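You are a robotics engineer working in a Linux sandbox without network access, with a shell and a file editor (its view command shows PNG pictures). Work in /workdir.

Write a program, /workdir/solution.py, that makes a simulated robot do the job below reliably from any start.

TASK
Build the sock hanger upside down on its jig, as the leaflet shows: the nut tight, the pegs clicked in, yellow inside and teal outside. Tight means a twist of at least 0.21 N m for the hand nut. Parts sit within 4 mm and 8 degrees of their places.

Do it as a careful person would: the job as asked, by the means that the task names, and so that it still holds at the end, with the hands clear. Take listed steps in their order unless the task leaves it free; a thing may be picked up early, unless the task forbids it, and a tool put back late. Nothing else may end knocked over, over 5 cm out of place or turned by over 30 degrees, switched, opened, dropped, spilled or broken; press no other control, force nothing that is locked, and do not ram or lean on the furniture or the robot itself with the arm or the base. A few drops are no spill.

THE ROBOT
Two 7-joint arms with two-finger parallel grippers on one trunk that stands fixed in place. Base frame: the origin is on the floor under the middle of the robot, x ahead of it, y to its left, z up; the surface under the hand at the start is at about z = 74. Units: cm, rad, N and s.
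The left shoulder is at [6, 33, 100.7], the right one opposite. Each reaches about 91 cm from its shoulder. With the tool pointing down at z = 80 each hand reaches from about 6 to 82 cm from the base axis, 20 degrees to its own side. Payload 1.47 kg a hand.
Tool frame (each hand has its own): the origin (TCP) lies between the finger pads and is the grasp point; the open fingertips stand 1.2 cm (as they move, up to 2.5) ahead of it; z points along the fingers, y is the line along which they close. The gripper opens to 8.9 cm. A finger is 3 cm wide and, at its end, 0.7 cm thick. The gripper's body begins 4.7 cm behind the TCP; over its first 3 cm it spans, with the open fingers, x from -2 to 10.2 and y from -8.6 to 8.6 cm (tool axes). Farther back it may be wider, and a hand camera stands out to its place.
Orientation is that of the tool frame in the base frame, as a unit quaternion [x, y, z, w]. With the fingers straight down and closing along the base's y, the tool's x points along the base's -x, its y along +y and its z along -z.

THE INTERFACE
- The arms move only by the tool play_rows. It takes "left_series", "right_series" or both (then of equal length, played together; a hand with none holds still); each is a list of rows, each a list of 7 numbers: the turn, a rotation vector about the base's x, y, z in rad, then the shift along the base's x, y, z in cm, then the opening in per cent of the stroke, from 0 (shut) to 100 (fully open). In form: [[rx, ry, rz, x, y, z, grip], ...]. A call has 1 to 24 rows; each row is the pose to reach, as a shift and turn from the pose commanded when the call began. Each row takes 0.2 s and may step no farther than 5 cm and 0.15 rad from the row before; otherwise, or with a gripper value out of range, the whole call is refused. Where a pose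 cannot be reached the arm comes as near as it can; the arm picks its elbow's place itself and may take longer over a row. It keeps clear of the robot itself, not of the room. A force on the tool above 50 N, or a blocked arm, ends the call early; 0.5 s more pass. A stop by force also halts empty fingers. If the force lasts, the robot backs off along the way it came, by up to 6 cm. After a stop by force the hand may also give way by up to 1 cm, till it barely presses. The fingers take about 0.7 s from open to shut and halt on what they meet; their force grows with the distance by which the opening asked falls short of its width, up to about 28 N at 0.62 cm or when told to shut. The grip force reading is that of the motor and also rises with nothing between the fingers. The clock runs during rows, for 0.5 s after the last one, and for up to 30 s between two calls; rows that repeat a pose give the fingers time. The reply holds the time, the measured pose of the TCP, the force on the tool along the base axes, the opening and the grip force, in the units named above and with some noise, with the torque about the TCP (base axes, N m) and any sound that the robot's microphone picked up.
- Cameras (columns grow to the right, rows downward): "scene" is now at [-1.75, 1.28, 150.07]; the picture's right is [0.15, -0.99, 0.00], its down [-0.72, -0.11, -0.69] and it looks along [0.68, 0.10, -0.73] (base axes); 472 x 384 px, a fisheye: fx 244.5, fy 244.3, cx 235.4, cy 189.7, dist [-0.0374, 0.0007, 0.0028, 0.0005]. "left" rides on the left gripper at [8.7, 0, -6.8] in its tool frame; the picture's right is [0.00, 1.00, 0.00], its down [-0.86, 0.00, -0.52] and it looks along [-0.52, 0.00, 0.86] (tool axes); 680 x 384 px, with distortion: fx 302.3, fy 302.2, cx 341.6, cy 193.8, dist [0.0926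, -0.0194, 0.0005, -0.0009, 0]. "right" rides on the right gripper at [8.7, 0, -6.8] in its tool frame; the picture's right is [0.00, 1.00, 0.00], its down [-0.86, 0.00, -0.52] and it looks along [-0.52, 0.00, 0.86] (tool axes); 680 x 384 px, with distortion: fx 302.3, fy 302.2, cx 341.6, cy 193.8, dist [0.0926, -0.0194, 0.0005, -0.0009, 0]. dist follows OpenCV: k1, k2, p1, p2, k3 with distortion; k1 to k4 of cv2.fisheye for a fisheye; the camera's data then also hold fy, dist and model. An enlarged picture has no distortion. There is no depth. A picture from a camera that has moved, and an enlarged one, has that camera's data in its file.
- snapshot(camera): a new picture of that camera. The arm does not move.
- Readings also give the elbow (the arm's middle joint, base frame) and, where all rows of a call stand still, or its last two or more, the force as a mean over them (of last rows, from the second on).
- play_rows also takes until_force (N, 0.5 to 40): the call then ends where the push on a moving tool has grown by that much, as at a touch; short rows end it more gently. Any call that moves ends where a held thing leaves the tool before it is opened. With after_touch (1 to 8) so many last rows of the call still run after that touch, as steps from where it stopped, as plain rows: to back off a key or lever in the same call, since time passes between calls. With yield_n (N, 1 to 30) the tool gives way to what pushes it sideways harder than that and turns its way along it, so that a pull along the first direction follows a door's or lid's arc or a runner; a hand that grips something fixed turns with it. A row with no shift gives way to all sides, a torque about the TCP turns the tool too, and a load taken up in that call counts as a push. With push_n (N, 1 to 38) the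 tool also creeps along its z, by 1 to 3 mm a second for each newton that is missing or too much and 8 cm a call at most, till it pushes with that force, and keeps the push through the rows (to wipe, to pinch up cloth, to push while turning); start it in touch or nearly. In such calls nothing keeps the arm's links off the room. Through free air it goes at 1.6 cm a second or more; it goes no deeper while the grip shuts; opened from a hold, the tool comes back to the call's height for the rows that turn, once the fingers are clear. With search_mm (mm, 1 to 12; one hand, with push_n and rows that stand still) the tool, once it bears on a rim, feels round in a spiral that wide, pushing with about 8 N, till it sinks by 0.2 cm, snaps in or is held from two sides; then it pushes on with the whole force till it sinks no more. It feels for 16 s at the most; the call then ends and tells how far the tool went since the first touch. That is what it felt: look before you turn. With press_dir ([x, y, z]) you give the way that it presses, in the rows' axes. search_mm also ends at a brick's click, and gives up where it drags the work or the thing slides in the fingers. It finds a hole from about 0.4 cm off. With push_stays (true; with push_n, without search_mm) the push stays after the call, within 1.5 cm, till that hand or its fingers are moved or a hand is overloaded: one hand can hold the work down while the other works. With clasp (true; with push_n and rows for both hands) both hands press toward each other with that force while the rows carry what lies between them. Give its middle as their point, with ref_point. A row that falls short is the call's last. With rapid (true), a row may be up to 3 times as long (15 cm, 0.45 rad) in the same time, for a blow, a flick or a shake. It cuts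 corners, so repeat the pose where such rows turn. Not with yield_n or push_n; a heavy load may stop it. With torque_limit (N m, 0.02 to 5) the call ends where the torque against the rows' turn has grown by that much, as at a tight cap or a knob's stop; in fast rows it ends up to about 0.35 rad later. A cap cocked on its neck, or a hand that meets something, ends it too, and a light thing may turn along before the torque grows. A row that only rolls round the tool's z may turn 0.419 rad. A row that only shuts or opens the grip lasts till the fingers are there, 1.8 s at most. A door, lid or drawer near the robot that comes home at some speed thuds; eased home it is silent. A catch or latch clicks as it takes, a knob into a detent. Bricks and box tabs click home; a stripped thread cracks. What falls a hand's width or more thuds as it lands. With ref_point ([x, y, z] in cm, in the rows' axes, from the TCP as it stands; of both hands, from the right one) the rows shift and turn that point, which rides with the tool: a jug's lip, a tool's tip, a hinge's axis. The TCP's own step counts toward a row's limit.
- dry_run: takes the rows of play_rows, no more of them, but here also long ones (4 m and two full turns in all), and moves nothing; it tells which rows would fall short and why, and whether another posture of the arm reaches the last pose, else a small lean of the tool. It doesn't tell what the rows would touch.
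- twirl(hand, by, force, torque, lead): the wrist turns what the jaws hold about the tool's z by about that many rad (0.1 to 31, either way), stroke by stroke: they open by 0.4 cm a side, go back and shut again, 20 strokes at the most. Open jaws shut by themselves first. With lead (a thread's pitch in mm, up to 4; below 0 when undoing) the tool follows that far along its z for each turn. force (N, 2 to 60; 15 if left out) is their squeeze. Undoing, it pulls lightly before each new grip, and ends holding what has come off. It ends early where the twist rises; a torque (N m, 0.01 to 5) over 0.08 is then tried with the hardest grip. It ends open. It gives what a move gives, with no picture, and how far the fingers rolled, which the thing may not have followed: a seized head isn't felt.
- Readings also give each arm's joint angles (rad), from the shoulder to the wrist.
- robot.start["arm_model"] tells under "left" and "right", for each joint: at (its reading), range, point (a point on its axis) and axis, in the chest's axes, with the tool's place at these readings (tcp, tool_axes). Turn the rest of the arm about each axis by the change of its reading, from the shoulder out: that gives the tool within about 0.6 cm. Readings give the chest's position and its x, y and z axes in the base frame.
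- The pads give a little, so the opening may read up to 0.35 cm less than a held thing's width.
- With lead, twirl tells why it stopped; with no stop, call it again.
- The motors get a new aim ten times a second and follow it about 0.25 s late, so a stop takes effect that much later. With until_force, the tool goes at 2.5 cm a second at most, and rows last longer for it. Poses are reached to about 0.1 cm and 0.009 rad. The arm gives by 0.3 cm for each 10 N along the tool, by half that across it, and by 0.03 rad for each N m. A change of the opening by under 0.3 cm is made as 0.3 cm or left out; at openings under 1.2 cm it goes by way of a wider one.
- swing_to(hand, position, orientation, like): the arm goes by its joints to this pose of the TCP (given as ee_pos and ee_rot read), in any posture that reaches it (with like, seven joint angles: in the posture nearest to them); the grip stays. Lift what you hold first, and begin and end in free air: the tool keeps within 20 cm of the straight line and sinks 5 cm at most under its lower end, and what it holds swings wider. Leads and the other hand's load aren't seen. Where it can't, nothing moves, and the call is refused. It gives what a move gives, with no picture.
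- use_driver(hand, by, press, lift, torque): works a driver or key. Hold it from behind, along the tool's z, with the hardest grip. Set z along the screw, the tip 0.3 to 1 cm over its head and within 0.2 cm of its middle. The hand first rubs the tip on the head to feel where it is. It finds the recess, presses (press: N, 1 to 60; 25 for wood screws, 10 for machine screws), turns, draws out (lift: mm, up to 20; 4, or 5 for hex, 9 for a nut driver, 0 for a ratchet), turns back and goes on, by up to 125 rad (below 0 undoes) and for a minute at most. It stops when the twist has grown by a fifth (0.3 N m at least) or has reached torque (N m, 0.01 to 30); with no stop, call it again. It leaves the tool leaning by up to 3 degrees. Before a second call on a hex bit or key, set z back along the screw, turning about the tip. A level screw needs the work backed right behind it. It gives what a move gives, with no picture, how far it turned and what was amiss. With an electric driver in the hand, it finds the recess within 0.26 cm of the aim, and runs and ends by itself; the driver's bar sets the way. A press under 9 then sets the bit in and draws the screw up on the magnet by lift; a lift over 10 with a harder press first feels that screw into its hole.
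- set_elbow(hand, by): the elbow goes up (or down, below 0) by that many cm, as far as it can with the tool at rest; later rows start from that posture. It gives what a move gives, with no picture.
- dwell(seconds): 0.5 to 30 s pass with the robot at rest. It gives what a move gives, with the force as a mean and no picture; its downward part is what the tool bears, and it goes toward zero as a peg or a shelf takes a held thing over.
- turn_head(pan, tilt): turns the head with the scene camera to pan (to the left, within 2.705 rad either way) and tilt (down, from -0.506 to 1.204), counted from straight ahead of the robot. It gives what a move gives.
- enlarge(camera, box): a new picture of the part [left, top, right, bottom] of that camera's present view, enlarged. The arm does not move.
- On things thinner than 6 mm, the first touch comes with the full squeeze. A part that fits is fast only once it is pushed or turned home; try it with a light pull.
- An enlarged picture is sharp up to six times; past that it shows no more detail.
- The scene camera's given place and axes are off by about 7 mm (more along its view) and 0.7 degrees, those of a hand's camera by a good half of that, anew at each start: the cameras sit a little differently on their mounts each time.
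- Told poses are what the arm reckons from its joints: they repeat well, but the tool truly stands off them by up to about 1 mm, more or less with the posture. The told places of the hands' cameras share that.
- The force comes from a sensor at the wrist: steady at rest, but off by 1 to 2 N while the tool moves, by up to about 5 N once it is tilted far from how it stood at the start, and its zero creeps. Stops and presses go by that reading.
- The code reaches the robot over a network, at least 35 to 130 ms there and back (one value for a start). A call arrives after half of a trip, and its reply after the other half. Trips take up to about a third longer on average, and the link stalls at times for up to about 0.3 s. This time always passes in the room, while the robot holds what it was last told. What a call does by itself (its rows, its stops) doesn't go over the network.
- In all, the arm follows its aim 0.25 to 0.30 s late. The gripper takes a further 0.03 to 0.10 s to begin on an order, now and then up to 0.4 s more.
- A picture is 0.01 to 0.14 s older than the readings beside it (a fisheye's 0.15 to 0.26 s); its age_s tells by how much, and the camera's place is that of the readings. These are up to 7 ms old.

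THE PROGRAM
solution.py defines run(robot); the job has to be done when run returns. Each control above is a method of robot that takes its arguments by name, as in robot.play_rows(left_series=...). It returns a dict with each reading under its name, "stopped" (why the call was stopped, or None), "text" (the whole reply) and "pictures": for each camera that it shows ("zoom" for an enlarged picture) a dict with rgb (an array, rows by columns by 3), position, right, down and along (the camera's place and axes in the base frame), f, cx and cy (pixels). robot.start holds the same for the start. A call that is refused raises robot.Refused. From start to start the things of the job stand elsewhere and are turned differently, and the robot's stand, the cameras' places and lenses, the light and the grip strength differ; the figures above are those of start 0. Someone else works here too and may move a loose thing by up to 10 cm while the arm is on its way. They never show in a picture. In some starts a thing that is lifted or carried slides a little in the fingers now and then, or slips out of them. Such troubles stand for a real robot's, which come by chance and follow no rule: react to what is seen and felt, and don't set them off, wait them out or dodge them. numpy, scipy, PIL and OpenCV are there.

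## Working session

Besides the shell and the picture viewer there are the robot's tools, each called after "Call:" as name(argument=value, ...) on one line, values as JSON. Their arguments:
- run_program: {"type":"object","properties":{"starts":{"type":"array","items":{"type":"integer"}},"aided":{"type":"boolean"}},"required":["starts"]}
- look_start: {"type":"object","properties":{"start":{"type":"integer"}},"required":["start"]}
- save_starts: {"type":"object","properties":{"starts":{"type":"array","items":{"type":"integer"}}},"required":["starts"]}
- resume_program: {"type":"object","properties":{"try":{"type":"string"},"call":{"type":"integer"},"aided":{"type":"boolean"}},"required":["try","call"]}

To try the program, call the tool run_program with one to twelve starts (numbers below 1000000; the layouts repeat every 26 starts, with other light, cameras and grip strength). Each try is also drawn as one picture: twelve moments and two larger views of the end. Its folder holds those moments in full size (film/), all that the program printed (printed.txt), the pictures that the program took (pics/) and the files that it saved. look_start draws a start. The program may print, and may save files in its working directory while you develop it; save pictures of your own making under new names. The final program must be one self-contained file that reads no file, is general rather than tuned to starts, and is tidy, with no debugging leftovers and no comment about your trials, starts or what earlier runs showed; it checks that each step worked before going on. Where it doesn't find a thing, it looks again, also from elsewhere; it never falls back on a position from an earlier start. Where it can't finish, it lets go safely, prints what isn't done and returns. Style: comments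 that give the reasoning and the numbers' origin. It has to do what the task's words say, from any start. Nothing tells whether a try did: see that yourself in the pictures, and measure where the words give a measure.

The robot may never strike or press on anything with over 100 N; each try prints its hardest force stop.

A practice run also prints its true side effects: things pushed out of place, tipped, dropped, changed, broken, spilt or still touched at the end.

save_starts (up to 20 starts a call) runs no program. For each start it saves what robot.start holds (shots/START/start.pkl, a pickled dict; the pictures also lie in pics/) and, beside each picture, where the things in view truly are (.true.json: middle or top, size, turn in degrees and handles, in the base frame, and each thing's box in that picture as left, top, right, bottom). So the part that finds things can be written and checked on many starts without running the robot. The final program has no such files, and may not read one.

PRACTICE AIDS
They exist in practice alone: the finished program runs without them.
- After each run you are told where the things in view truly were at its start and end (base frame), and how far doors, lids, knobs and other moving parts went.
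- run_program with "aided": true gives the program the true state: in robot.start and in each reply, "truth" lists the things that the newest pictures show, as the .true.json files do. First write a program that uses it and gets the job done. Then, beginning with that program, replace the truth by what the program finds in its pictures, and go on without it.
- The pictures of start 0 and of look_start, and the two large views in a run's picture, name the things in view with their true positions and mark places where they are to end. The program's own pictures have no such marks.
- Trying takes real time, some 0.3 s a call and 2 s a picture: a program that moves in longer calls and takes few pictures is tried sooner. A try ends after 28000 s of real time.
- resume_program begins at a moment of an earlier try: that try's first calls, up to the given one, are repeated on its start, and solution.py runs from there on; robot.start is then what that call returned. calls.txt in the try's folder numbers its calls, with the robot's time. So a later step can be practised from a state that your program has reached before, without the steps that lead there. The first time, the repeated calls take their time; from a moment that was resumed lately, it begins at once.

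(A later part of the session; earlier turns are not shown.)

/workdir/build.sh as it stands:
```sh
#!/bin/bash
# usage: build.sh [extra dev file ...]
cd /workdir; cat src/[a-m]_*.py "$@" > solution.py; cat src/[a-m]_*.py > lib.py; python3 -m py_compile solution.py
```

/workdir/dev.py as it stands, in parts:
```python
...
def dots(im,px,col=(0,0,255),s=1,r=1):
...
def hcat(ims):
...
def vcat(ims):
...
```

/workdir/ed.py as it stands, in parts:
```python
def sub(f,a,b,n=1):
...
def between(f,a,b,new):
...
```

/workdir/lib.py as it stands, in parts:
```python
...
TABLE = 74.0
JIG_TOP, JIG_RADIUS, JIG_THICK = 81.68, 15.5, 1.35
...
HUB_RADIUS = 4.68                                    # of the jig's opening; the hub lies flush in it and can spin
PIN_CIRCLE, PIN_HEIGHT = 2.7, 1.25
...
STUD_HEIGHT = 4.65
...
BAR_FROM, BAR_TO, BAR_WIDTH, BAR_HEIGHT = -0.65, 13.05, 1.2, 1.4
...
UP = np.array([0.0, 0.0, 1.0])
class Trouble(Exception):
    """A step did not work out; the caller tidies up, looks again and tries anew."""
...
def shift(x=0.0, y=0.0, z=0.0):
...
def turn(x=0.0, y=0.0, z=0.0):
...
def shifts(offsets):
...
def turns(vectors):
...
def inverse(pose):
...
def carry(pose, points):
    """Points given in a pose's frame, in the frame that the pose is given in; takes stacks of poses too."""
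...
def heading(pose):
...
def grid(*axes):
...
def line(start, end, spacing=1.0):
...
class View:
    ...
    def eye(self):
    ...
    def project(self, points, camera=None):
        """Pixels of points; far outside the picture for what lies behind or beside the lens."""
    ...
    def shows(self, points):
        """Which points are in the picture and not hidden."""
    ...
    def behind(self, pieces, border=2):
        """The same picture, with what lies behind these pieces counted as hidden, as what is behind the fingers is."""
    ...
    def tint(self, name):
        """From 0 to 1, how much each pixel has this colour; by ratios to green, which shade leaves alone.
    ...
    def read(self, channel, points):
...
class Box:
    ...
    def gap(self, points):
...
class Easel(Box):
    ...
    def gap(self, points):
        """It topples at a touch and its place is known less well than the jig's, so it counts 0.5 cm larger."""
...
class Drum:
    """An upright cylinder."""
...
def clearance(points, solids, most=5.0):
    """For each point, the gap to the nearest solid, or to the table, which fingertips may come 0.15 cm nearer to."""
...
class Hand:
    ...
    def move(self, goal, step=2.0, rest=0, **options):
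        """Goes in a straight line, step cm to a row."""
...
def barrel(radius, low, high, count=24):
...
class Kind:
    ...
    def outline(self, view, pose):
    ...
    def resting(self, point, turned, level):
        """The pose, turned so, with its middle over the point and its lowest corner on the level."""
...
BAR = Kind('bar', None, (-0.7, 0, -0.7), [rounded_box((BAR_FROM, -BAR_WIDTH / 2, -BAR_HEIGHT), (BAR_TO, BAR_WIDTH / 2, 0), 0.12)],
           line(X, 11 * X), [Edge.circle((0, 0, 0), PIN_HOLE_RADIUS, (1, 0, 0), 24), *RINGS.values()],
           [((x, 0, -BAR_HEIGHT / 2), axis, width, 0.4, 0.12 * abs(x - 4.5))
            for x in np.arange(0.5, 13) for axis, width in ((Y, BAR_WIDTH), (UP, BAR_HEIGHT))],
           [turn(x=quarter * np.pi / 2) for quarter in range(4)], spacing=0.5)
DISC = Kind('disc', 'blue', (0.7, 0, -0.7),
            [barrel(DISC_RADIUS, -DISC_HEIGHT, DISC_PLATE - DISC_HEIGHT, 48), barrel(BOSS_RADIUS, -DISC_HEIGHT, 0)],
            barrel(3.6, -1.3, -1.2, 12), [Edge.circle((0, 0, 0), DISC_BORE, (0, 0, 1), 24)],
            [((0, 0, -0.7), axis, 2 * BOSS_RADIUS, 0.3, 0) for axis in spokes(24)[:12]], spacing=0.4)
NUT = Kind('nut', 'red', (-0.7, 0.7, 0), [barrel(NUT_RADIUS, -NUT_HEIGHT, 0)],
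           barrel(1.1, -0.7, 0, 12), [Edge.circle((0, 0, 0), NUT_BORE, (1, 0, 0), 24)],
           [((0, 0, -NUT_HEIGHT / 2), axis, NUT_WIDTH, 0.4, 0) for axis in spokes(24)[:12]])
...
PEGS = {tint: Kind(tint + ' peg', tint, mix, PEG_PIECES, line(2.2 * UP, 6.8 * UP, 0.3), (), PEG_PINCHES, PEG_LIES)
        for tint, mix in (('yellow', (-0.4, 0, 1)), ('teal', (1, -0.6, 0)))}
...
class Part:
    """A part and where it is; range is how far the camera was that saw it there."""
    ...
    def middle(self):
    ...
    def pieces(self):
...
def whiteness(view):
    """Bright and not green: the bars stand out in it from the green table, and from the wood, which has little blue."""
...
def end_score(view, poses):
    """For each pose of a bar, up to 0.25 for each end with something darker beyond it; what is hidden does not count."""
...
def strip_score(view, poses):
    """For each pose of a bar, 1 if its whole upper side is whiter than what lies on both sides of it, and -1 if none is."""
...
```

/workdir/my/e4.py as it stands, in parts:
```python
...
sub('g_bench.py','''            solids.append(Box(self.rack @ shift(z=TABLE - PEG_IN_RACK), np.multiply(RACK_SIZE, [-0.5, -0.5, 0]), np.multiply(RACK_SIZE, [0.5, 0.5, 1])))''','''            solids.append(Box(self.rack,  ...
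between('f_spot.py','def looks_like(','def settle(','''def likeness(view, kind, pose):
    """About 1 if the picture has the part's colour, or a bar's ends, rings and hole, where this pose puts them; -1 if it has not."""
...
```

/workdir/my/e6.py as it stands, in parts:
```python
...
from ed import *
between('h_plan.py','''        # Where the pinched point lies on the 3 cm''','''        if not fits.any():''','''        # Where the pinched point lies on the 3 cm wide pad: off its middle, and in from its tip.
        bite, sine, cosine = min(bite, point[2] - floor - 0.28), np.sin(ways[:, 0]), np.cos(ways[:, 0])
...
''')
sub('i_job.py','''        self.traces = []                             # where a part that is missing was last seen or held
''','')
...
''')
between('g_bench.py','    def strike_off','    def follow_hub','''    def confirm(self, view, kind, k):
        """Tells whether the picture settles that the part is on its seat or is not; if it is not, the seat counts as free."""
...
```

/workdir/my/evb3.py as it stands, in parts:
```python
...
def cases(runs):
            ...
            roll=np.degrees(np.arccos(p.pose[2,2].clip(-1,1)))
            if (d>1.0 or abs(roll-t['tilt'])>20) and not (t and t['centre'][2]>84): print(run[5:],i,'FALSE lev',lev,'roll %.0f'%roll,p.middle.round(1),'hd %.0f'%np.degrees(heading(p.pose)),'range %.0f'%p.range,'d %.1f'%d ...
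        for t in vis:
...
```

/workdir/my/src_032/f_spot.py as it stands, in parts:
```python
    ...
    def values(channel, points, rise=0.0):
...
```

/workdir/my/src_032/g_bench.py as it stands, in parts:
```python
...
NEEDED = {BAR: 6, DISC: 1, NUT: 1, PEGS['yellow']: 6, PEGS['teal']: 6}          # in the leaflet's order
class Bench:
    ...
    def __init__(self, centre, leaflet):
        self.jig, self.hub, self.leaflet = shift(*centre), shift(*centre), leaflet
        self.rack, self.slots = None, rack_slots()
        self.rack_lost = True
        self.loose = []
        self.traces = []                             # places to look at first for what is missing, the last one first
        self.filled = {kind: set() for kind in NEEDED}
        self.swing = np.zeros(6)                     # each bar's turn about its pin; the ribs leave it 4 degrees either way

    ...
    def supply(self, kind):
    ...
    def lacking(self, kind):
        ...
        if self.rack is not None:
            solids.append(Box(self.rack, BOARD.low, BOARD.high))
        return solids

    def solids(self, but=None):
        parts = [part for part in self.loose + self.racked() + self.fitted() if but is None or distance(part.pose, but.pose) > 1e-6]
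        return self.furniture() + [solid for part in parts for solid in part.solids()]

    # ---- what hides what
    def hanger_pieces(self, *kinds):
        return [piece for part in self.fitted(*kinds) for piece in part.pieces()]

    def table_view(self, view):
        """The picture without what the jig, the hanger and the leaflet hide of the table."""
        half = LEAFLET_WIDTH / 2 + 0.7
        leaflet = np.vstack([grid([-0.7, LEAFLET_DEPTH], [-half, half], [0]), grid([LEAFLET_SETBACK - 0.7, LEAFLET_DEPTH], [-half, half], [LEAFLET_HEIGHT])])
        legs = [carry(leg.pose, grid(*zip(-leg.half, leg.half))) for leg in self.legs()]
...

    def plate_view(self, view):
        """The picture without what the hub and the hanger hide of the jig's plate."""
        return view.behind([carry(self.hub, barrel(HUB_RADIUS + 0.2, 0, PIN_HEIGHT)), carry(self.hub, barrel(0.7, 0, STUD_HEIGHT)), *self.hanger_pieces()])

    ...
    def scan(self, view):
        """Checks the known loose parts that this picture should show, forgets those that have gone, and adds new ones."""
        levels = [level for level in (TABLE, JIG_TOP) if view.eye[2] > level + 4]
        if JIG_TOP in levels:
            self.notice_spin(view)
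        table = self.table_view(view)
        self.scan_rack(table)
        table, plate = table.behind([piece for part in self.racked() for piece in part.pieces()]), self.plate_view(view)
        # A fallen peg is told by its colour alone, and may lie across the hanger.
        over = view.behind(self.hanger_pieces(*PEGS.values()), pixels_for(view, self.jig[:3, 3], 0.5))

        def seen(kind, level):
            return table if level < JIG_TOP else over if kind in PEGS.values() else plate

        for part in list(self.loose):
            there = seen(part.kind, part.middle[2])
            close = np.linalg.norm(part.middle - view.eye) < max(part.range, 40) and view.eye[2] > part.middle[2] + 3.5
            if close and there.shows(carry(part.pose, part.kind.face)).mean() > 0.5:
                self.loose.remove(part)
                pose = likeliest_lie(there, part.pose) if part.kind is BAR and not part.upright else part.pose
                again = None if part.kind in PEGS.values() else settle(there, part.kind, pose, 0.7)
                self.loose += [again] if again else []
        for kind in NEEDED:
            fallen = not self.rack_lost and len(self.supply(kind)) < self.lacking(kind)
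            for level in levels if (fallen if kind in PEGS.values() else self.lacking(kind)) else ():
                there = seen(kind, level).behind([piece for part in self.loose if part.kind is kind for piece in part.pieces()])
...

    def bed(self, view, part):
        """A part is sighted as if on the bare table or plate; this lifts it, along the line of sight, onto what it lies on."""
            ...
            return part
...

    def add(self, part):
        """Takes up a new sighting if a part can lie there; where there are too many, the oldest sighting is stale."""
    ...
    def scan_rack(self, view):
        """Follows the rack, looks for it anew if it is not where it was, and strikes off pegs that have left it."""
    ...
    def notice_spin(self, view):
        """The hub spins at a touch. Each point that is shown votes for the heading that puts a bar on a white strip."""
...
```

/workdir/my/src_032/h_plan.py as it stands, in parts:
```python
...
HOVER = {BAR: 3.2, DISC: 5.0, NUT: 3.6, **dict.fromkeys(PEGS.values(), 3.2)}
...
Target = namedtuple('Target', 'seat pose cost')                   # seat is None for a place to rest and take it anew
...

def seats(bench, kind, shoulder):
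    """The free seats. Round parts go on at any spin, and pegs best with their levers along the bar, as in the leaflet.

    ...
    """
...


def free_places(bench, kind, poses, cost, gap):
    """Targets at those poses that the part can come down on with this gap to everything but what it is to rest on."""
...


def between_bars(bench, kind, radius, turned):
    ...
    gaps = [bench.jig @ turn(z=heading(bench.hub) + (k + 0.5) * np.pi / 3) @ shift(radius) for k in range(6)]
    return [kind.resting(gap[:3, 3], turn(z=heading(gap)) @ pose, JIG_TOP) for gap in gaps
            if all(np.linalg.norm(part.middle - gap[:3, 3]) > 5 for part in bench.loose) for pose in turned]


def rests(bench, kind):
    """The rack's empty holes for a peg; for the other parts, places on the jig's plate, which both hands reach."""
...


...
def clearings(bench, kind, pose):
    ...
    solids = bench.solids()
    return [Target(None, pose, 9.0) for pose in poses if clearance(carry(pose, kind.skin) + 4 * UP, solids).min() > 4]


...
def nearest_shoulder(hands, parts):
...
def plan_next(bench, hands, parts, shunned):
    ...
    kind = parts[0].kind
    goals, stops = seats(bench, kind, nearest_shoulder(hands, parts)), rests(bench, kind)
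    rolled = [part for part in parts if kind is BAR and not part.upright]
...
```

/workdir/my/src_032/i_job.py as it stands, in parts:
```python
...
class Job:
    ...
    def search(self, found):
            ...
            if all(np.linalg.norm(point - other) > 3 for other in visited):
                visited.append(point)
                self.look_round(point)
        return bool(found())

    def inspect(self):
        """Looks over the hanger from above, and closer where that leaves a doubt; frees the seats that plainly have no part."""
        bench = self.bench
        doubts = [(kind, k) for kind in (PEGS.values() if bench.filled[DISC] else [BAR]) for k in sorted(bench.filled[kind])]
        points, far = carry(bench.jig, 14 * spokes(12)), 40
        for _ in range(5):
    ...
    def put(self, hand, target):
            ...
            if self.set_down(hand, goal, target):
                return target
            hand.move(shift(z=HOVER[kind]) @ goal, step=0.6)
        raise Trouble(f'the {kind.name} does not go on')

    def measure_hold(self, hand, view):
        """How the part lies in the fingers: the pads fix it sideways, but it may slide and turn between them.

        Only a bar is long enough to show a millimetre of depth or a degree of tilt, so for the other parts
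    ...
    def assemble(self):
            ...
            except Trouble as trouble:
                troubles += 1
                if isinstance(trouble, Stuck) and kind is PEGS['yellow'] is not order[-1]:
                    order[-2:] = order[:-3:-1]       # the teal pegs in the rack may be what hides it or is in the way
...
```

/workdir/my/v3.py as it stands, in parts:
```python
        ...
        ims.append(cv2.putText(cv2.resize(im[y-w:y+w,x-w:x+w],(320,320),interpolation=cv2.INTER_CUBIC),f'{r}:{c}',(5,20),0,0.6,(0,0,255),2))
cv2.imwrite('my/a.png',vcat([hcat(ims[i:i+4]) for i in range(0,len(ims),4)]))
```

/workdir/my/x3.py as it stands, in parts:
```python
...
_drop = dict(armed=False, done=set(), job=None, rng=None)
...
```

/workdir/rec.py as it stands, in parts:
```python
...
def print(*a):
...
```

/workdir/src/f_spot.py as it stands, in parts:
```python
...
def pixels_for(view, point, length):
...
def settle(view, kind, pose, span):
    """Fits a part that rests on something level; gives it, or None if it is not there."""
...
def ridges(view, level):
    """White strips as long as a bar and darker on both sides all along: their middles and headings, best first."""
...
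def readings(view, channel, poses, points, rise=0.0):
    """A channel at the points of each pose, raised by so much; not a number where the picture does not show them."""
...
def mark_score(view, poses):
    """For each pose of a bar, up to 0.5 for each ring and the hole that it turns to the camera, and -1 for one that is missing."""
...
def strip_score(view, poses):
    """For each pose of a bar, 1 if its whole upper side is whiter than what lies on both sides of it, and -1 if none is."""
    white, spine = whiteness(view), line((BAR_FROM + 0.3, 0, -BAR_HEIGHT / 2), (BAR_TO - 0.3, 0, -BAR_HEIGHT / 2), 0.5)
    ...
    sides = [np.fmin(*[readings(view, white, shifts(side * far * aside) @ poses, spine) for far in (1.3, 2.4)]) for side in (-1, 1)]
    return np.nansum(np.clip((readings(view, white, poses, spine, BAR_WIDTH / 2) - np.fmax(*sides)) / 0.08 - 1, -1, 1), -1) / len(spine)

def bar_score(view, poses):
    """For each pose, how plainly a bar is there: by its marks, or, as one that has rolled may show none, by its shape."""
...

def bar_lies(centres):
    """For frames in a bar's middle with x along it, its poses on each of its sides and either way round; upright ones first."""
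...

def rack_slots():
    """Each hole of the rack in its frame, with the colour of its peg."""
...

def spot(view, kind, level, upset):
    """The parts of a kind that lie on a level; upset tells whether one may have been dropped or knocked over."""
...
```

```bash
cd /workdir && python3 - <<'E'
from ed import *
between('f_spot.py','def bar_lies(centres):','def rack_slots','''def bar_lies(centre):
    """For a frame in a bar's middle with x along it, its poses on each of its sides and either way round; upright ones first."""
    return np.array([centre @ turn(z=end) @ lie @ shift(*-BAR.middle) for lie in BAR.lies for end in (0, np.pi)])


def slide_bar(view, poses, least):
    """Tries a bar at these poses slid along by up to 7 cm, and a little across and askew; gives it, or None.

    The marks then tell which side of a rolled bar is up; where they do not, it stays as it was thought to be.
    """
    trials = grid(np.arange(-7, 7.1, 0.2), [-0.5, -0.25, 0, 0.25, 0.5], [-0.05, 0, 0.05])
    frame = shift(*Part(BAR, poses[0]).middle) @ turn(z=heading(poses[0]))
    poses = np.vstack([frame @ shifts(trials * [1, 1, 0]) @ turns(trials[:, 2:] * UP) @ inverse(frame) @ pose for pose in poses])
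    score = bar_score(view, poses)
    part = settle(view, BAR, poses[score.argmax()], 0.45) if score.max() > least else None
    if part and not part.upright:
        lies = np.array([part.pose, *bar_lies(part.pose @ shift(*BAR.middle))])
        part.pose = lies[(mark_score(view, lies) + 0.3 * (np.arange(len(lies)) == 0)).argmax()]
    return part


def stands_out(view, part):
    """Any pale strip might pass for a rolled bar: it has to be near, with table or wood beside it and not on it."""
    ground, spine = np.maximum(view.tint('table'), view.tint('wood')), carry(part.pose, BAR.spine)
    spine = spine[view.shows(spine)] + BAR_WIDTH / 2 * UP
    tints = np.array([view.read(ground, spine + aside * np.cross(UP, part.pose[:3, 0])) for aside in (0, -1.7, -3.5, 1.7, 3.5)])
    return part.range < 45 and (tints[0] > 0.9).mean() < 0.25 and tints[1:].mean(1).reshape(2, 2).max(1).min() > 0.35


def spot_bars(view, level, rolled):
    """The bars that lie upright, and if asked for those that have rolled."""
    parts = []
    for point, angle in ridges(view, level)[:16]:
        if clearance(point[None], [solid for part in parts for solid in part.solids()])[0] > 0.5:
            lies = bar_lies(shift(*point) @ turn(z=angle))
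            part = slide_bar(view, lies[:2], 0.85)
            if part is None and rolled:
                part = slide_bar(view, lies[2:3], 0.85)
                part = part if part and stands_out(view, part) else None
            parts += [part] if part else []
    return parts


''')
sub('f_spot.py','''def spot(view, kind, level, upset):''','''def spot_again(view, part):
    """A known part as this picture shows it, or None; fallen pegs are always looked for anew."""
    if part.kind is BAR and not part.upright:
        return slide_bar(view, [part.pose], 0.55)
    return None if part.kind in PEGS.values() else settle(view, part.kind, part.pose, 0.7)


def spot(view, kind, level, upset):''')
between('g_bench.py','    def plate_view','    def bed(','''    def plate_view(self, view, kind):
        """The picture without what could pass for this kind of part on the jig's plate.

        The hub has the disc's colour. A fallen peg is told by its colour alone, and may lie across the hanger.
        """
        if kind in PEGS.values():
            return view.behind(self.hanger_pieces(*PEGS.values()), pixels_for(view, self.jig[:3, 3], 0.5))
        hub = [carry(self.hub, barrel(HUB_RADIUS + 0.2, 0, PIN_HEIGHT))] if kind is DISC else []
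        return view.behind([*hub, carry(self.hub, barrel(0.7, 0, STUD_HEIGHT)), *self.hanger_pieces()])

    # ---- keeping track
    def scan(self, view):
        """Checks the known loose parts that this picture should show, forgets those that have gone, and adds new ones."""
        levels = [level for level in (JIG_TOP, TABLE) if view.eye[2] > level + 4]
        if JIG_TOP in levels:
            self.notice_spin(view)
        table = self.table_view(view)
        self.scan_rack(table)
        table = table.behind([piece for part in self.racked() for piece in part.pieces()])

        def seen(kind, level):
            return table if level < JIG_TOP else self.plate_view(view, kind)

        for part in list(self.loose):
            there = seen(part.kind, part.middle[2])
            close = np.linalg.norm(part.middle - view.eye) < max(part.range, 40) and view.eye[2] > part.middle[2] + 3.5
            if close and there.shows(carry(part.pose, part.kind.face)).mean() > 0.5:
                self.loose.remove(part)
                again = spot_again(there, part)
                if again:
                    self.add(again)
        for kind in NEEDED:
            fallen = not self.rack_lost and len(self.supply(kind)) < self.lacking(kind)
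            for level in levels if (fallen if kind in PEGS.values() else self.lacking(kind)) else ():
                there = seen(kind, level).behind([piece for part in self.loose if part.kind is kind for piece in part.pieces()])
                for part in spot(there, kind, level, self.upset):
                    self.add(self.bed(there, part))

''')
sub('g_bench.py','''        self.traces = []  ''','''        self.upset = False                           # whether a part may have been dropped or knocked over
        self.bumps = []                              # places where something unseen was in the way
        self.traces = []  ''')
sub('g_bench.py','''    # ---- what hides what''','''    def vacant(self, kind, pose, gap, but=()):
        """Whether the middle line of a part at this pose keeps the gap to loose parts and to places that were found blocked."""
        solids = [solid for part in self.loose if part not in but for solid in part.solids()]
        return clearance(carry(pose, kind.spine), solids + [Drum(bump, 1, bump[2] - 1, bump[2] + 1) for bump in self.bumps]).min() > gap

    # ---- what hides what''')
between('h_plan.py','def seats(','def free_places','''def seats(bench, kind, shoulder, parts=()):
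    """The free seats for these parts. Round ones go on at any spin, and pegs best with their levers along the bar, as in the leaflet.

    Those far from the shoulder are filled first, while there is still a choice among the parts; those beside the rack
    last, since a peg there stands in the way of taking the others.
    """
    targets, racked = [], [part.middle for part in bench.racked()] if kind in PEGS.values() else []
    for k in sorted(set(range(NEEDED[kind])) - bench.filled[kind]):
        seat = Part(kind, bench.seat(kind, k))
        far = max(0, np.linalg.norm((seat.middle - shoulder)[:2]) - 64)
        close = max([0] + [14 - np.linalg.norm((seat.middle - peg)[:2]) for peg in racked])
        for spin in ([0] if kind is BAR else np.arange(12) * np.pi / 6) if bench.vacant(kind, seat.pose, 0.7, parts) else ():
            across = kind in PEGS.values() and abs(np.sin(spin)) > 0.1
            targets.append(Target(k, seat.pose @ turn(z=spin), 5.0 * across - 0.2 * far + 0.15 * close))
    return targets


''')
between('h_plan.py','''    return [kind.resting(gap[:3, 3], turn(z=heading(gap)) @ pose''','def rests','''    poses = [kind.resting(gap[:3, 3], turn(z=heading(gap)) @ pose, JIG_TOP) for gap in gaps for pose in turned]
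    return [pose for pose in poses if bench.vacant(kind, pose, 2.2)]


''')
sub('h_plan.py','seats(bench, kind, nearest_shoulder(hands, parts)), rests','seats(bench, kind, nearest_shoulder(hands, parts), parts), rests')
sub('h_plan.py','''            if clearance(carry(pose, kind.skin) + 4 * UP, solids).min() > 4]''' if False else '''if clearance(carry(pose, kind.skin) + 4 * UP, solids).min() > 4]''','''if clearance(carry(pose, kind.skin) + 4 * UP, solids).min() > 4 and bench.vacant(kind, pose, 0.5)]''')
sub('i_job.py','''                return target
            hand.move(shift(z=HOVER[kind]) @ goal, step=0.6)
''','''                return target
            hand.move(shift(z=HOVER[kind]) @ goal, step=0.6)
            if target.seat is None and not (kind in PEGS.values() and target.pose[2, 2] > 0.9):
                bench.bumps.append(Part(kind, target.pose).middle)
                bench.traces.append(bench.bumps[-1])
                raise Trouble(f'something lies where the {kind.name} was to rest')
''')
sub('i_job.py','''        bench = self.bench
        for hand in self.hands:
            for _ in range(3):''','''        bench = self.bench
        for hand in self.hands:
            for _ in range(3):''')
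sub('i_job.py','''                troubles += 1
''','''                troubles, bench.upset = troubles + 1, True
''')
E
grep -n 'plate_view\|likeliest_lie\|spot_bars' src/*.py my/*.py *.py | grep -v '^lib\|^solution' | cut -c1-110
```

```text
src/f_spot.py:198:def spot_bars(view, level, rolled):
src/f_spot.py:258:    return spot_bars(view, level, upset) if kind is BAR else (spot_round if kind in (DISC, N
src/g_bench.py:86:    def plate_view(self, view, kind):
src/g_bench.py:107:            return table if level < JIG_TOP else self.plate_view(view, kind)
my/e4.py:79:    return (spot_bars if kind is BAR else spot_round if kind in (DISC, NUT) else spot_pegs)(view, 
my/e4.py:81:sub('f_spot.py','def spot_bars(view, level):','def spot_bars(view, kind, level):')
my/e4.py:103:        table, plate = table.behind([piece for part in self.racked() for piece in part.pieces()])
my/evb2.py:15:        for lev,vv in ((TABLE,b.table_view(v).behind([q for p in b.racked() for q in p.pieces()]
my/evb2.py:17:            for p in spot_bars(vv,BAR,lev):
my/evb3.py:24:        P=spot_bars(vv,lev,True)
evb.py:30:        v=b.table_view(v); found=[p for p in spot_bars(v,TABLE) if clearance(p.middle[None],b.furnit
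t.py:12:    print('found',[p.middle.round(1) for p in spot_bars(v,TABLE)])
```

```bash
cd /workdir && python3 - <<'E'
from ed import *
sub('g_bench.py','''                if again:
                    self.add(again)
''','''                self.loose += [again] if again else []
''')
sub('i_job.py','''                visited.append(point)
''','''                visited.append(point)
                bench.upset |= len(visited) > 12     # what has not shown up by now does not lie as it did
''')
E
./build.sh rec.py; cd my; sed -i 's/if (d>1.0 or/if d<6 and (d>1.0 or/' evb3.py; (python3 evb3.py ../runs/031_start106 > e1.txt 2>&1 & python3 evb3.py ../runs/031_start112 > e2.txt 2>&1; wait); cut -c16- e1.txt | head -30; tail -1 e1.txt; grep -c FALSE e2.txt; tail -1 e2.txt; cd ..; (python3 mock.py $(seq 0 12) > my/m1.txt 2>&1 & python3 mock.py $(seq 13 25) > my/m2.txt 2>&1; wait); grep -c . my/m1.txt my/m2.txt; grep -h '!!\|Error' my/m1.txt my/m2.txt; grep -o '>rest' my/m1.txt my/m2.txt | wc -l; cat my/m1.txt my/m2.txt | grep -o '[yt][LR][^ ]*' | grep -c 'l0\|X\|s0'
```

```text
 63 [55.9, 11.7, 82.3] -54.0 90 shown 0.62 range 34 ridge 3 score 0.43 settle False out False
 78 FALSE lev 74.0 roll 180 [63.4 32.8 74.7] hd 82 range 41 d 1.2 ([63.8, 33.9, 74.7], 82.0, 0)
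 117 FALSE lev 81.68 roll 90 [53.6 15.3 82.4] hd -55 range 41 d 4.3 ([55.9, 11.7, 82.3], -54.0, 90)
 117 [55.9, 11.7, 82.3] -54.0 90 shown 0.85 range 41 ridge 1 score 0.75 settle True out True
 132 FALSE lev 74.0 roll 90 [67.3 26.6 74.7] hd -157 range 19 d 1.7 ([65.7, 26.0, 74.6], 24.0, 90)
 132 [65.7, 26.0, 74.6] 24.0 90 shown 1.00 range 20 ridge 4 score 0.96 settle True out True
 165 FALSE lev 74.0 roll 180 [66.9 26.5 74.7] hd -157 range 34 d 1.3 ([65.7, 26.0, 74.6], 24.0, 90)
 169 FALSE lev 74.0 roll 180 [67.1 26.5 74.7] hd -157 range 41 d 1.6 ([65.7, 26.0, 74.6], 24.0, 90)
 169 [65.7, 26.0, 74.6] 24.0 90 shown 1.00 range 42 ridge 1 score 1.18 settle True out True
 231 FALSE lev 81.68 roll 90 [53.4 15.6 82.4] hd -55 range 40 d 4.6 ([55.9, 11.7, 82.3], -55.0, 90)
 231 [55.9, 11.7, 82.3] -55.0 90 shown 0.77 range 41 ridge 1 score 0.71 settle True out True
 243 FALSE lev 74.0 roll 90 [57.9 20.9 74.7] hd -5 range 25 d 1.1 ([59.0, 20.8, 74.7], 175.0, 0)
 258 FALSE lev 74.0 roll 180 [65.5 25.8 74.7] hd 23 range 20 d 0.3 ([65.7, 26.0, 74.6], 24.0, 90)
 286 FALSE lev 74.0 roll 90 [67.4 24.5 74.7] hd 122 range 16 d 0.7 ([67.9, 24.0, 74.7], -57.0, 180)
 300 FALSE lev 81.68 roll 90 [45.8  2.2 82.4] hd -3 range 21 d 3.0 ([48.8, 2.1, 82.3], -3.0, 90)
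 300 [48.8, 2.1, 82.3] -3.0 90 shown 0.85 range 20 ridge 2 score 0.82 settle True out True
 320 [48.5, 2.0, 82.3] 3.0 90 shown 0.62 range 19 ridge 1 score 0.79 settle True out True
 326 FALSE lev 81.68 roll 90 [52.8  3.1 82.4] hd 8 range 19 d 4.3 ([48.5, 2.5, 82.3], 8.0, 90)
 326 [48.5, 2.5, 82.3] 8.0 90 shown 0.85 range 21 ridge 2 score 1.00 settle True out True
 328 FALSE lev 74.0 roll 90 [68.  24.  74.7] hd -58 range 36 d 0.1 ([67.9, 24.0, 74.7], -57.0, 180)
 335 [67.9, 24.0, 74.7] -57.0 180 shown 0.77 range 15 ridge 2 score 0.91 settle True out True
 348 FALSE lev 81.68 roll 90 [46.   2.  82.4] hd 8 range 16 d 2.6 ([48.5, 2.5, 82.3], 8.0, 90)
 348 [48.5, 2.5, 82.3] 8.0 90 shown 0.85 range 15 ridge 4 score 1.07 settle True out True
 399 [51.4, 1.5, 82.4] 24.0 0 shown 1.00 range 18 ridge 1 score 0.99 settle True out True
: [63, 62], (True, True): [28, 21], (False, True): [32, 29], (True, False): [9, 8]}
{(False, False): [63, 62], (True, True): [28, 21], (False, True): [32, 29], (True, False): [9, 8]}
26
{(False, False): [50, 48], (False, True): [45, 35], (True, True): [83, 49]}
my/m1.txt:13
my/m2.txt:13
20
82
```

```bash
cd /workdir/my && cat > evb5.py <<'E'
from evb3 import *
want=list(map(int,sys.argv[2:])); ims=[]
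for run,i,v,b,loose in cases(sys.argv[1:2]):
    if i not in want: continue
    im=bgr(v)
    for lev,vv in ((TABLE,b.table_view(v)),(JIG_TOP,b.plate_view(v,BAR))):
        for p in spot_bars(vv,lev,True):
            dots(im,v.project(carry(p.pose,BAR.outline(v,p.pose).points)),(0,0,255) if lev>80 else (255,0,0))
            if not p.upright: print(i,p.middle.round(1),end_score(vv,p.pose[None]),strip_score(vv,p.pose[None]))
    ims.append(cv2.putText(im,str(i),(5,20),0,0.7,(0,0,255),2))
cv2.imwrite('my/a.png' if os.path.exists('my') else 'a.png',vcat([hcat(ims[i:i+2]) for i in range(0,len(ims),2)]))
E
sed -i '1i import os' evb5.py; python3 evb5.py ../runs/031_start106 132 300 326 348
```

```text
132 [67.3 26.6 74.7] [0.498] [0.893]
300 [67.9 24.  74.7] [0.241] [0.571]
300 [53.5 15.7 82.4] [0.089] [0.786]
300 [45.8  2.2 82.4] [0.] [0.821]
326 [50.6  2.8 82.4] [0.248] [0.721]
326 [ 58.1 -18.5  82.4] [0.25] [0.549]
348 [46.   2.  82.4] [0.25] [0.643]
```

View /workdir/my/a.png

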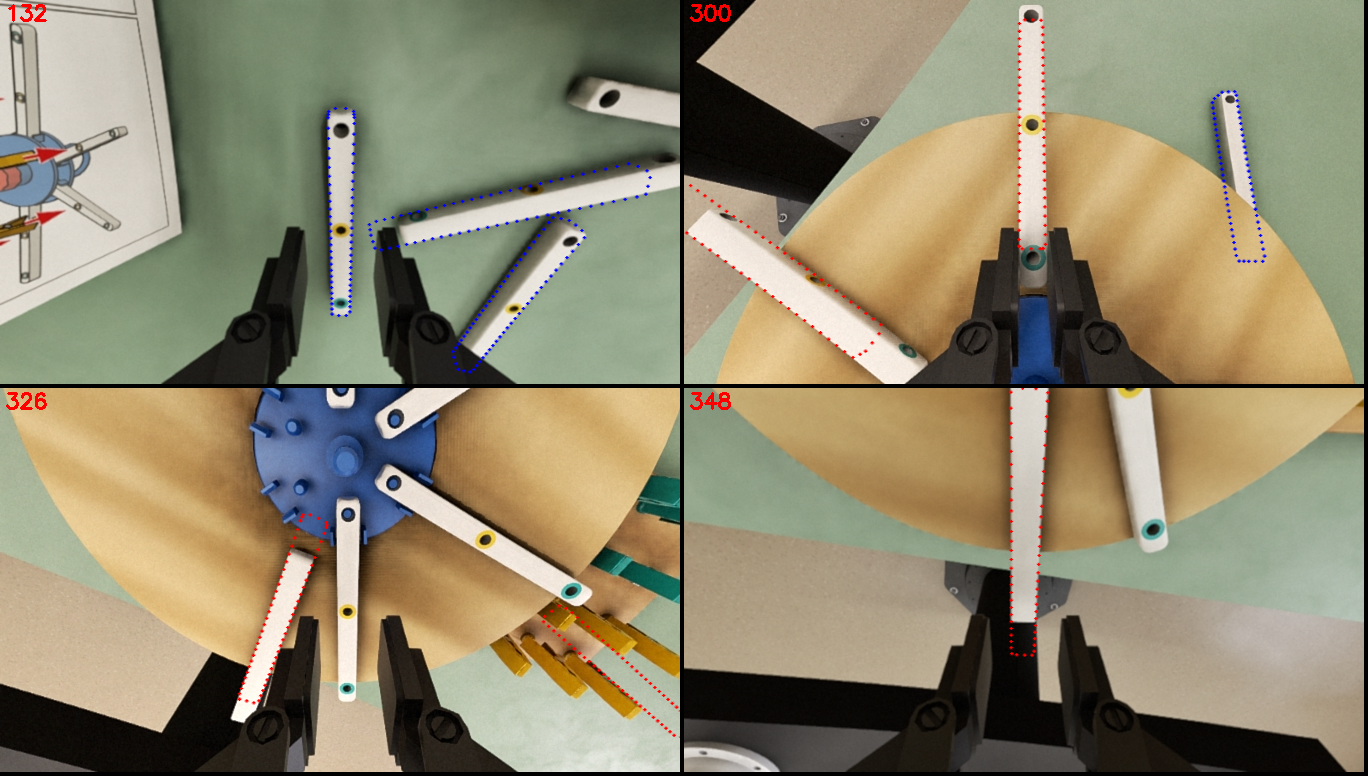

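```bash
cd /workdir && python3 - <<'E'
from ed import *
sub('f_spot.py','''and -1 if none is."""''','''and -2 if none is."""''')
sub('f_spot.py','''    return np.nansum(np.clip((readings(view, white, poses, spine, BAR_WIDTH / 2) - np.fmax(*sides)) / 0.08 - 1, -1, 1), -1) / len(spine)''',
'''    return np.nansum(np.clip((readings(view, white, poses, spine, BAR_WIDTH / 2) - np.fmax(*sides)) / 0.04 - 2, -2, 1), -1) / len(spine)''')
sub('f_spot.py','''                part = slide_bar(view, lies[2:3], 0.85)
''','''                part = slide_bar(view, lies[2:3], 0.5)
                part = part and slide_bar(view, [part.pose], 0.8)        # a half hidden strip's middle may be far off
''')
E
./build.sh rec.py; cd my; (python3 evb3.py ../runs/031_start106 > e1.txt 2>&1 & python3 evb3.py ../runs/031_start112 > e2.txt 2>&1; wait); grep FALSE e1.txt | cut -c16- | head -30; tail -1 e1.txt; grep FALSE e2.txt | cut -c16- ; tail -1 e2.txt
```

```text
 117 FALSE lev 81.68 roll 90 [53.7 15.3 82.4] hd -55 range 40 d 4.2 ([55.9, 11.7, 82.3], -54.0, 90)
 132 FALSE lev 74.0 roll 90 [67.7 26.8 74.7] hd -157 range 19 d 2.2 ([65.7, 26.0, 74.6], 24.0, 90)
 134 FALSE lev 74.0 roll 180 [66.2 26.1 74.7] hd -157 range 15 d 0.5 ([65.7, 26.0, 74.6], 24.0, 90)
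 165 FALSE lev 74.0 roll 180 [66.6 26.3 74.7] hd -157 range 34 d 1.0 ([65.7, 26.0, 74.6], 24.0, 90)
 231 FALSE lev 81.68 roll 90 [53.4 15.6 82.4] hd -55 range 40 d 4.6 ([55.9, 11.7, 82.3], -55.0, 90)
 326 FALSE lev 81.68 roll 90 [51.   2.9 82.4] hd 8 range 20 d 2.6 ([48.5, 2.5, 82.3], 8.0, 90)
 328 FALSE lev 74.0 roll 90 [68.  24.  74.7] hd -58 range 36 d 0.1 ([67.9, 24.0, 74.7], -57.0, 180)
 348 FALSE lev 81.68 roll 90 [45.7  2.  82.4] hd 8 range 16 d 2.8 ([48.5, 2.5, 82.3], 8.0, 90)
{(False, False): [63, 61], (True, True): [28, 22], (False, True): [32, 26], (True, False): [9, 8]}
 112 FALSE lev 74.0 roll 180 [69.9 15.5 74.7] hd 67 range 42 d 0.4 ([70.1, 15.8, 74.6], 67.0, 90)
 233 FALSE lev 81.68 roll 90 [53.7  5.5 82.4] hd 121 range 16 d 0.2 ([53.7, 5.3, 82.4], 121.0, 180)
 279 FALSE lev 81.68 roll 90 [53.2  4.1 82.4] hd 138 range 25 d 0.1 ([53.2, 4.2, 82.4], 138.0, 180)
 292 FALSE lev 81.68 roll 90 [53.8  7.7 82.4] hd 143 range 19 d 2.0 ([54.8, 6.0, 82.4], -44.0, 180)
 294 FALSE lev 81.68 roll 90 [54.6  6.2 82.4] hd 136 range 21 d 0.3 ([54.8, 6.0, 82.4], -44.0, 180)
 313 FALSE lev 81.68 roll 90 [55.3  5.6 82.4] hd 137 range 22 d 0.7 ([54.8, 6.0, 82.4], -44.0, 180)
 315 FALSE lev 81.68 roll 90 [51.1  3.6 82.4] hd 138 range 14 d 0.5 ([51.4, 3.2, 82.4], 138.0, 180)
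 365 FALSE lev 81.68 roll 180 [46.2 -5.8 82.4] hd 1 range 27 d 1.6 ([47.8, -5.7, 82.3], 1.0, 90)
 404 FALSE lev 81.68 roll 90 [52.2  2.5 82.4] hd 138 range 18 d 1.0 ([51.4, 3.2, 82.4], 138.0, 180)
 422 FALSE lev 81.68 roll 180 [65.6  3.1 82.4] hd 62 range 15 d 2.8 ([67.0, 5.6, 82.3], -119.0, 90)
 449 FALSE lev 74.0 roll 180 [70.  20.1 74.7] hd 159 range 32 d 1.6 ([68.5, 20.5, 74.6], 159.0, 90)
 470 FALSE lev 74.0 roll 90 [69.5 20.2 74.7] hd 159 range 14 d 1.1 ([68.5, 20.5, 74.6], 159.0, 90)
 584 FALSE lev 81.68 roll 180 [54.4  4.5 82.4] hd 121 range 14 d 0.8 ([53.9, 5.2, 82.3], 120.0, 90)
 584 FALSE lev 81.68 roll 90 [50.6 -5.8 82.4] hd -179 range 19 d 2.8 ([47.8, -5.7, 82.3], 1.0, 90)
 586 FALSE lev 81.68 roll 90 [53.6  6.3 82.4] hd -59 range 28 d 1.1 ([53.9, 5.2, 82.3], 120.0, 90)
 612 FALSE lev 81.68 roll 90 [49.9 -5.8 82.4] hd -179 range 10 d 2.1 ([47.8, -5.8, 82.3], 1.0, 90)
 617 FALSE lev 81.68 roll 90 [49.7 -5.8 82.4] hd 180 range 10 d 1.9 ([47.8, -5.8, 82.3], 0.0, 90)
 690 FALSE lev 81.68 roll 90 [52.1 -5.5 82.4] hd -0 range 31 d 4.3 ([48.2, -7.2, 82.4], 179.0, 180)
 796 FALSE lev 81.68 roll 90 [48.8 -7.7 82.4] hd -0 range 30 d 0.8 ([48.2, -7.2, 82.4], 179.0, 180)
 807 FALSE lev 81.68 roll 90 [51.8 -5.5 82.4] hd -1 range 31 d 4.0 ([48.2, -7.2, 82.4], 179.0, 180)
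{(False, False): [50, 48], (False, True): [45, 34], (True, True): [83, 44]}
```

```bash
cd /workdir && python3 - <<'E'
from ed import *
between('f_spot.py','''    sides = [np.fmin(*[readings(view, white, shifts(side''','def bar_score','''    beside = np.fmax(*[np.fmin(*[readings(view, white, shifts(side * far * aside) @ poses, spine) for far in (1.3, 2.4)]) for side in (-1, 1)])
    known = np.isfinite(beside)
    beside = np.where(known, beside, np.nansum(beside, -1, keepdims=True) / np.maximum(known.sum(-1, keepdims=True), 1))
    return np.nansum(np.clip((readings(view, white, poses, spine, BAR_WIDTH / 2) - beside) / 0.04 - 2, -2, 1), -1) / len(spine) * known.any(-1)


''')
E
./build.sh rec.py; cd my; (python3 evb3.py ../runs/031_start106 > e1.txt 2>&1 & python3 evb3.py ../runs/031_start112 > e2.txt 2>&1; wait); grep FALSE e1.txt | cut -c16- | head -30; tail -1 e1.txt; grep FALSE e2.txt | grep -v ' d 0\.' | cut -c16- ; tail -1 e2.txt
```

```text
 117 FALSE lev 81.68 roll 90 [53.7 15.3 82.4] hd -55 range 40 d 4.2 ([55.9, 11.7, 82.3], -54.0, 90)
 132 FALSE lev 74.0 roll 90 [67.7 26.8 74.7] hd -157 range 19 d 2.2 ([65.7, 26.0, 74.6], 24.0, 90)
 134 FALSE lev 74.0 roll 180 [66.2 26.1 74.7] hd -157 range 15 d 0.5 ([65.7, 26.0, 74.6], 24.0, 90)
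 165 FALSE lev 74.0 roll 180 [66.6 26.3 74.7] hd -157 range 34 d 1.0 ([65.7, 26.0, 74.6], 24.0, 90)
 231 FALSE lev 81.68 roll 90 [53.4 15.6 82.4] hd -55 range 40 d 4.6 ([55.9, 11.7, 82.3], -55.0, 90)
 326 FALSE lev 81.68 roll 90 [51.   2.9 82.4] hd 8 range 20 d 2.6 ([48.5, 2.5, 82.3], 8.0, 90)
 328 FALSE lev 74.0 roll 90 [68.  24.  74.7] hd -58 range 36 d 0.1 ([67.9, 24.0, 74.7], -57.0, 180)
 348 FALSE lev 81.68 roll 90 [45.7  2.  82.4] hd 8 range 16 d 2.8 ([48.5, 2.5, 82.3], 8.0, 90)
{(False, False): [63, 61], (True, True): [28, 22], (False, True): [32, 26], (True, False): [9, 8]}
 292 FALSE lev 81.68 roll 90 [53.8  7.7 82.4] hd 143 range 19 d 2.0 ([54.8, 6.0, 82.4], -44.0, 180)
 365 FALSE lev 81.68 roll 180 [46.2 -5.8 82.4] hd 1 range 27 d 1.6 ([47.8, -5.7, 82.3], 1.0, 90)
 404 FALSE lev 81.68 roll 90 [52.2  2.5 82.4] hd 138 range 18 d 1.0 ([51.4, 3.2, 82.4], 138.0, 180)
 422 FALSE lev 81.68 roll 180 [65.6  3.1 82.4] hd 62 range 15 d 2.8 ([67.0, 5.6, 82.3], -119.0, 90)
 449 FALSE lev 74.0 roll 180 [70.  20.1 74.7] hd 159 range 32 d 1.6 ([68.5, 20.5, 74.6], 159.0, 90)
 470 FALSE lev 74.0 roll 90 [69.5 20.2 74.7] hd 159 range 14 d 1.1 ([68.5, 20.5, 74.6], 159.0, 90)
 584 FALSE lev 81.68 roll 90 [50.6 -5.8 82.4] hd -179 range 19 d 2.8 ([47.8, -5.7, 82.3], 1.0, 90)
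 586 FALSE lev 81.68 roll 90 [53.6  6.3 82.4] hd -59 range 28 d 1.1 ([53.9, 5.2, 82.3], 120.0, 90)
 612 FALSE lev 81.68 roll 90 [49.9 -5.8 82.4] hd -179 range 10 d 2.1 ([47.8, -5.8, 82.3], 1.0, 90)
 617 FALSE lev 81.68 roll 90 [49.7 -5.8 82.4] hd 180 range 10 d 1.9 ([47.8, -5.8, 82.3], 0.0, 90)
 690 FALSE lev 81.68 roll 90 [52.1 -5.5 82.4] hd -0 range 31 d 4.3 ([48.2, -7.2, 82.4], 179.0, 180)
 807 FALSE lev 81.68 roll 90 [51.8 -5.5 82.4] hd -1 range 31 d 4.0 ([48.2, -7.2, 82.4], 179.0, 180)
{(False, False): [50, 48], (False, True): [45, 34], (True, True): [83, 43]}
```

```bash
cd /workdir/my && cat > t9.py <<'E'
from evb3 import *
np.set_printoptions(linewidth=200,precision=2,suppress=True)
for run,i,v,b,loose in cases(['../runs/031_start106']):
    if i!=348: continue
    vv=b.plate_view(v,BAR); t=[t for t in loose if t['centre'][2]>80][0]; print(t)
    for dx in (-3,-2,-1,0,1):
        p=bar_lies(shift(*t['centre'])@turn(z=np.radians(t['yaw']))@shift(dx))[2:3]
        print(dx,end_score(vv,p),strip_score(vv,p), readings(vv,whiteness(vv),p,line((BAR_FROM + 0.3, 0, -BAR_HEIGHT / 2), (BAR_TO - 0.3, 0, -BAR_HEIGHT / 2), 1),0.6)[0])
    break
E
python3 t9.py
```

```text
{'name': 'hanger arm', 'centre': [48.5, 2.5, 82.3], 'size': [13.7, 1.2, 1.4], 'yaw': 8.0, 'tilt': 90, 'foot_top_z': [81.7, 82.9]}
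-3 [0.25] [0.36] [2.87 2.91 3.02 5.3  5.37 5.3  5.26 5.29 5.27 5.29 5.3  5.33 5.36 5.38 5.39]
-2 [0.25] [0.54] [3.01 3.04 5.39 5.37 5.29 5.27 5.28 5.27 5.28 5.29 5.32 5.36 5.38 5.39  nan]
-1 [0.25] [0.68] [3.02 5.39 5.36 5.28 5.27 5.27 5.27 5.29 5.29 5.33 5.36 5.38 5.39  nan  nan]
0 [0.25] [0.82] [5.39 5.35 5.28 5.26 5.28 5.28 5.29 5.3  5.34 5.37 5.38 5.4   nan  nan  nan]
1 [-0.17] [0.75] [5.35 5.26 5.26 5.28 5.27 5.3  5.31 5.34 5.37 5.38 5.39  nan  nan  nan  nan]
```

```bash
cd /workdir/my && cat > t9.py <<'E'
from evb3 import *
np.set_printoptions(linewidth=200,precision=2,suppress=True)
st=lib.settle
def w(view,kind,pose,span):
    r=st(view,kind,pose,span); print(' settle',Part(BAR,pose).middle,np.degrees(heading(pose)).round(),bar_score(view,pose[None]),r and (r.middle,bar_score(view,r.pose[None]))); return r
lib.settle=w
for run,i,v,b,loose in cases(['../runs/031_start106']):
    if i not in(326,348): continue
    vv=b.plate_view(v,BAR); print(i,[(p,np.degrees(a).round()) for p,a in ridges(vv,JIG_TOP)[:6]])
    print([p.middle for p in spot_bars(vv,JIG_TOP,True)])
E
python3 t9.py
```

```text
326 [(array([ 58.42, -16.47,  82.38]), np.float64(90.0)), (array([ 58.72, -19.17,  82.38]), np.float64(85.0)), (array([49.72,  2.73, 82.38]), np.float64(5.0)), (array([ 62.32, -16.17,  82.38]), np.float64(90.0)), (array([ 58.42, -23.97,  82.38]), np.float64(85.0)), (array([ 58.72, -21.87,  82.38]), np.float64(85.0))]
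 settle [57.92 -9.67 82.38] 87.0 [1.24] None
 settle [ 59.33 -15.01  82.38] 88.0 [0.99] None
 settle [ 58.79 -18.37  82.38] 85.0 [1.04] None
 settle [51.47  3.39 82.38] 5.0 [1.27] None
 settle [50.52  2.8  82.38] 5.0 [1.15] (array([50.6 ,  2.83, 82.38]), array([0.9]))
 settle [51.    2.89 82.38] 5.0 [1.16] (array([51.04,  2.9 , 82.38]), array([0.86]))
 settle [ 62.07 -17.97  82.38] 87.0 [0.68] None
 settle [ 58.66 -18.37  82.38] 85.0 [1.04] (array([ 58.12, -18.48,  82.38]), array([0.7]))
 settle [ 58.57 -18.77  82.38] 83.0 [1.01] None
 settle [ 59.19 -16.49  82.38] -92.0 [1.13] None
 settle [ 58.73 -18.86  82.38] 85.0 [1.] None
 settle [ 62.18 -10.38  82.38] 43.0 [0.59] None
 settle [56.08  2.37 82.38] -12.0 [1.34] None
 settle [56.08  1.6  82.38] 165.0 [0.72] None
 settle [58.66 -4.56 82.38] 82.0 [0.87] None
 settle [58.41 -4.54 82.38] 82.0 [1.16] None
 settle [60.33  0.62 82.38] 103.0 [0.82] None
[array([51.04,  2.9 , 82.38])]
348 [(array([36.61, -1.3 , 82.38]), np.float64(25.0)), (array([27.91, 15.8 , 82.38]), np.float64(125.0)), (array([39.31,  0.5 , 82.38]), np.float64(15.0)), (array([29.41, 21.5 , 82.38]), np.float64(70.0)), (array([28.21, 17.6 , 82.38]), np.float64(70.0)), (array([28.81, 19.4 , 82.38]), np.float64(70.0))]
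 settle [41.25  0.58 82.38] 22.0 [1.21] None
 settle [31.01 11.37 82.38] 128.0 [0.52] None
 settle [42.66  1.13 82.38] 18.0 [1.39] None
 settle [30.95 24.98 82.38] 73.0 [0.52] None
 settle [31.33 24.86 82.38] 70.0 [0.52] None
 settle [47.81  2.93 82.38] 13.0 [1.02] None
 settle [45.97  1.84 82.38] 13.0 [1.14] (array([45.99,  2.05, 82.38]), array([0.71]))
 settle [45.46  1.47 82.38] 11.0 [1.25] (array([45.72,  2.01, 82.38]), array([0.61]))
 settle [29.03 -3.97 82.38] 27.0 [0.52] None
[array([45.72,  2.01, 82.38])]
```

```bash
cd /workdir && python3 - <<'E'
from ed import *
between('f_spot.py','def strip_score','def bar_score','''def strip_score(view, poses):
    """For each pose of a bar, 1 if its whole upper side is evenly white, more than what lies beside it, and -2 if none is."""
    white, spine = whiteness(view), line((BAR_FROM + 0.3, 0, -BAR_HEIGHT / 2), (BAR_TO - 0.3, 0, -BAR_HEIGHT / 2), 0.5)
    face, aside = readings(view, white, poses, spine, BAR_WIDTH / 2), np.cross(UP, poses[:, :3, 0])
    sides = [np.fmin(*[readings(view, white, shifts(side * far * aside) @ poses, spine) for far in (1.3, 2.4)]) for side in (-1, 1)]
    least = np.fmax(np.fmax(*sides), np.fmax.reduce(face, -1, keepdims=True) - 0.4)
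    return np.nansum(np.clip((face - least) / 0.04 - 2, -2, 1), -1) / len(spine)


''')
E
./build.sh rec.py; cd my; (python3 evb3.py ../runs/031_start106 > e1.txt 2>&1 & python3 evb3.py ../runs/031_start112 > e2.txt 2>&1; wait); grep FALSE e1.txt | cut -c16- | head -30; tail -1 e1.txt; grep FALSE e2.txt | grep -v ' d 0\.' | cut -c16- ; tail -1 e2.txt
```

```text
 117 FALSE lev 81.68 roll 90 [53.7 15.3 82.4] hd -55 range 40 d 4.2 ([55.9, 11.7, 82.3], -54.0, 90)
 132 FALSE lev 74.0 roll 90 [67.3 26.5 74.7] hd -157 range 19 d 1.6 ([65.7, 26.0, 74.6], 24.0, 90)
 134 FALSE lev 74.0 roll 180 [66.2 26.1 74.7] hd -157 range 15 d 0.5 ([65.7, 26.0, 74.6], 24.0, 90)
 165 FALSE lev 74.0 roll 180 [66.6 26.3 74.7] hd -157 range 34 d 1.0 ([65.7, 26.0, 74.6], 24.0, 90)
 231 FALSE lev 81.68 roll 90 [53.4 15.6 82.4] hd -55 range 40 d 4.6 ([55.9, 11.7, 82.3], -55.0, 90)
 328 FALSE lev 74.0 roll 90 [68.  24.  74.7] hd -58 range 36 d 0.1 ([67.9, 24.0, 74.7], -57.0, 180)
{(False, False): [63, 61], (True, True): [28, 25], (False, True): [32, 27], (True, False): [9, 8]}
 90 FALSE lev 74.0 roll 90 [71.  17.9 74.7] hd 67 range 44 d 2.3 ([70.1, 15.8, 74.6], 67.0, 90)
 449 FALSE lev 74.0 roll 90 [69.5 20.3 74.7] hd -21 range 32 d 1.1 ([68.5, 20.5, 74.6], 159.0, 90)
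 470 FALSE lev 74.0 roll 90 [69.5 20.2 74.7] hd 159 range 14 d 1.1 ([68.5, 20.5, 74.6], 159.0, 90)
 584 FALSE lev 81.68 roll 90 [50.6 -5.8 82.4] hd -179 range 19 d 2.8 ([47.8, -5.7, 82.3], 1.0, 90)
 586 FALSE lev 81.68 roll 180 [53.3  6.8 82.4] hd -59 range 28 d 1.7 ([53.9, 5.2, 82.3], 120.0, 90)
 612 FALSE lev 81.68 roll 90 [49.9 -5.8 82.4] hd -179 range 10 d 2.1 ([47.8, -5.8, 82.3], 1.0, 90)
 617 FALSE lev 81.68 roll 90 [49.7 -5.8 82.4] hd 180 range 10 d 1.9 ([47.8, -5.8, 82.3], 0.0, 90)
{(False, False): [50, 48], (False, True): [45, 36], (True, True): [83, 52]}
```

```bash
cd /workdir && cat > my/x3m.py <<'E'

_which = {}
def DROP(kind):
    job, rng = _drop['job'], _drop['rng']
    if not _which:
        _which.update({BAR: rng.integers(1, 7), PEGS['yellow']: rng.integers(1, 7), PEGS['teal']: rng.integers(1, 7), DISC: rng.integers(0, 2), NUT: rng.integers(0, 2)})
    return job.bench.lacking(kind) == _which[kind]
E
./build.sh my/x3.py my/x3m.py rec.py
```

```text
(no output)
```

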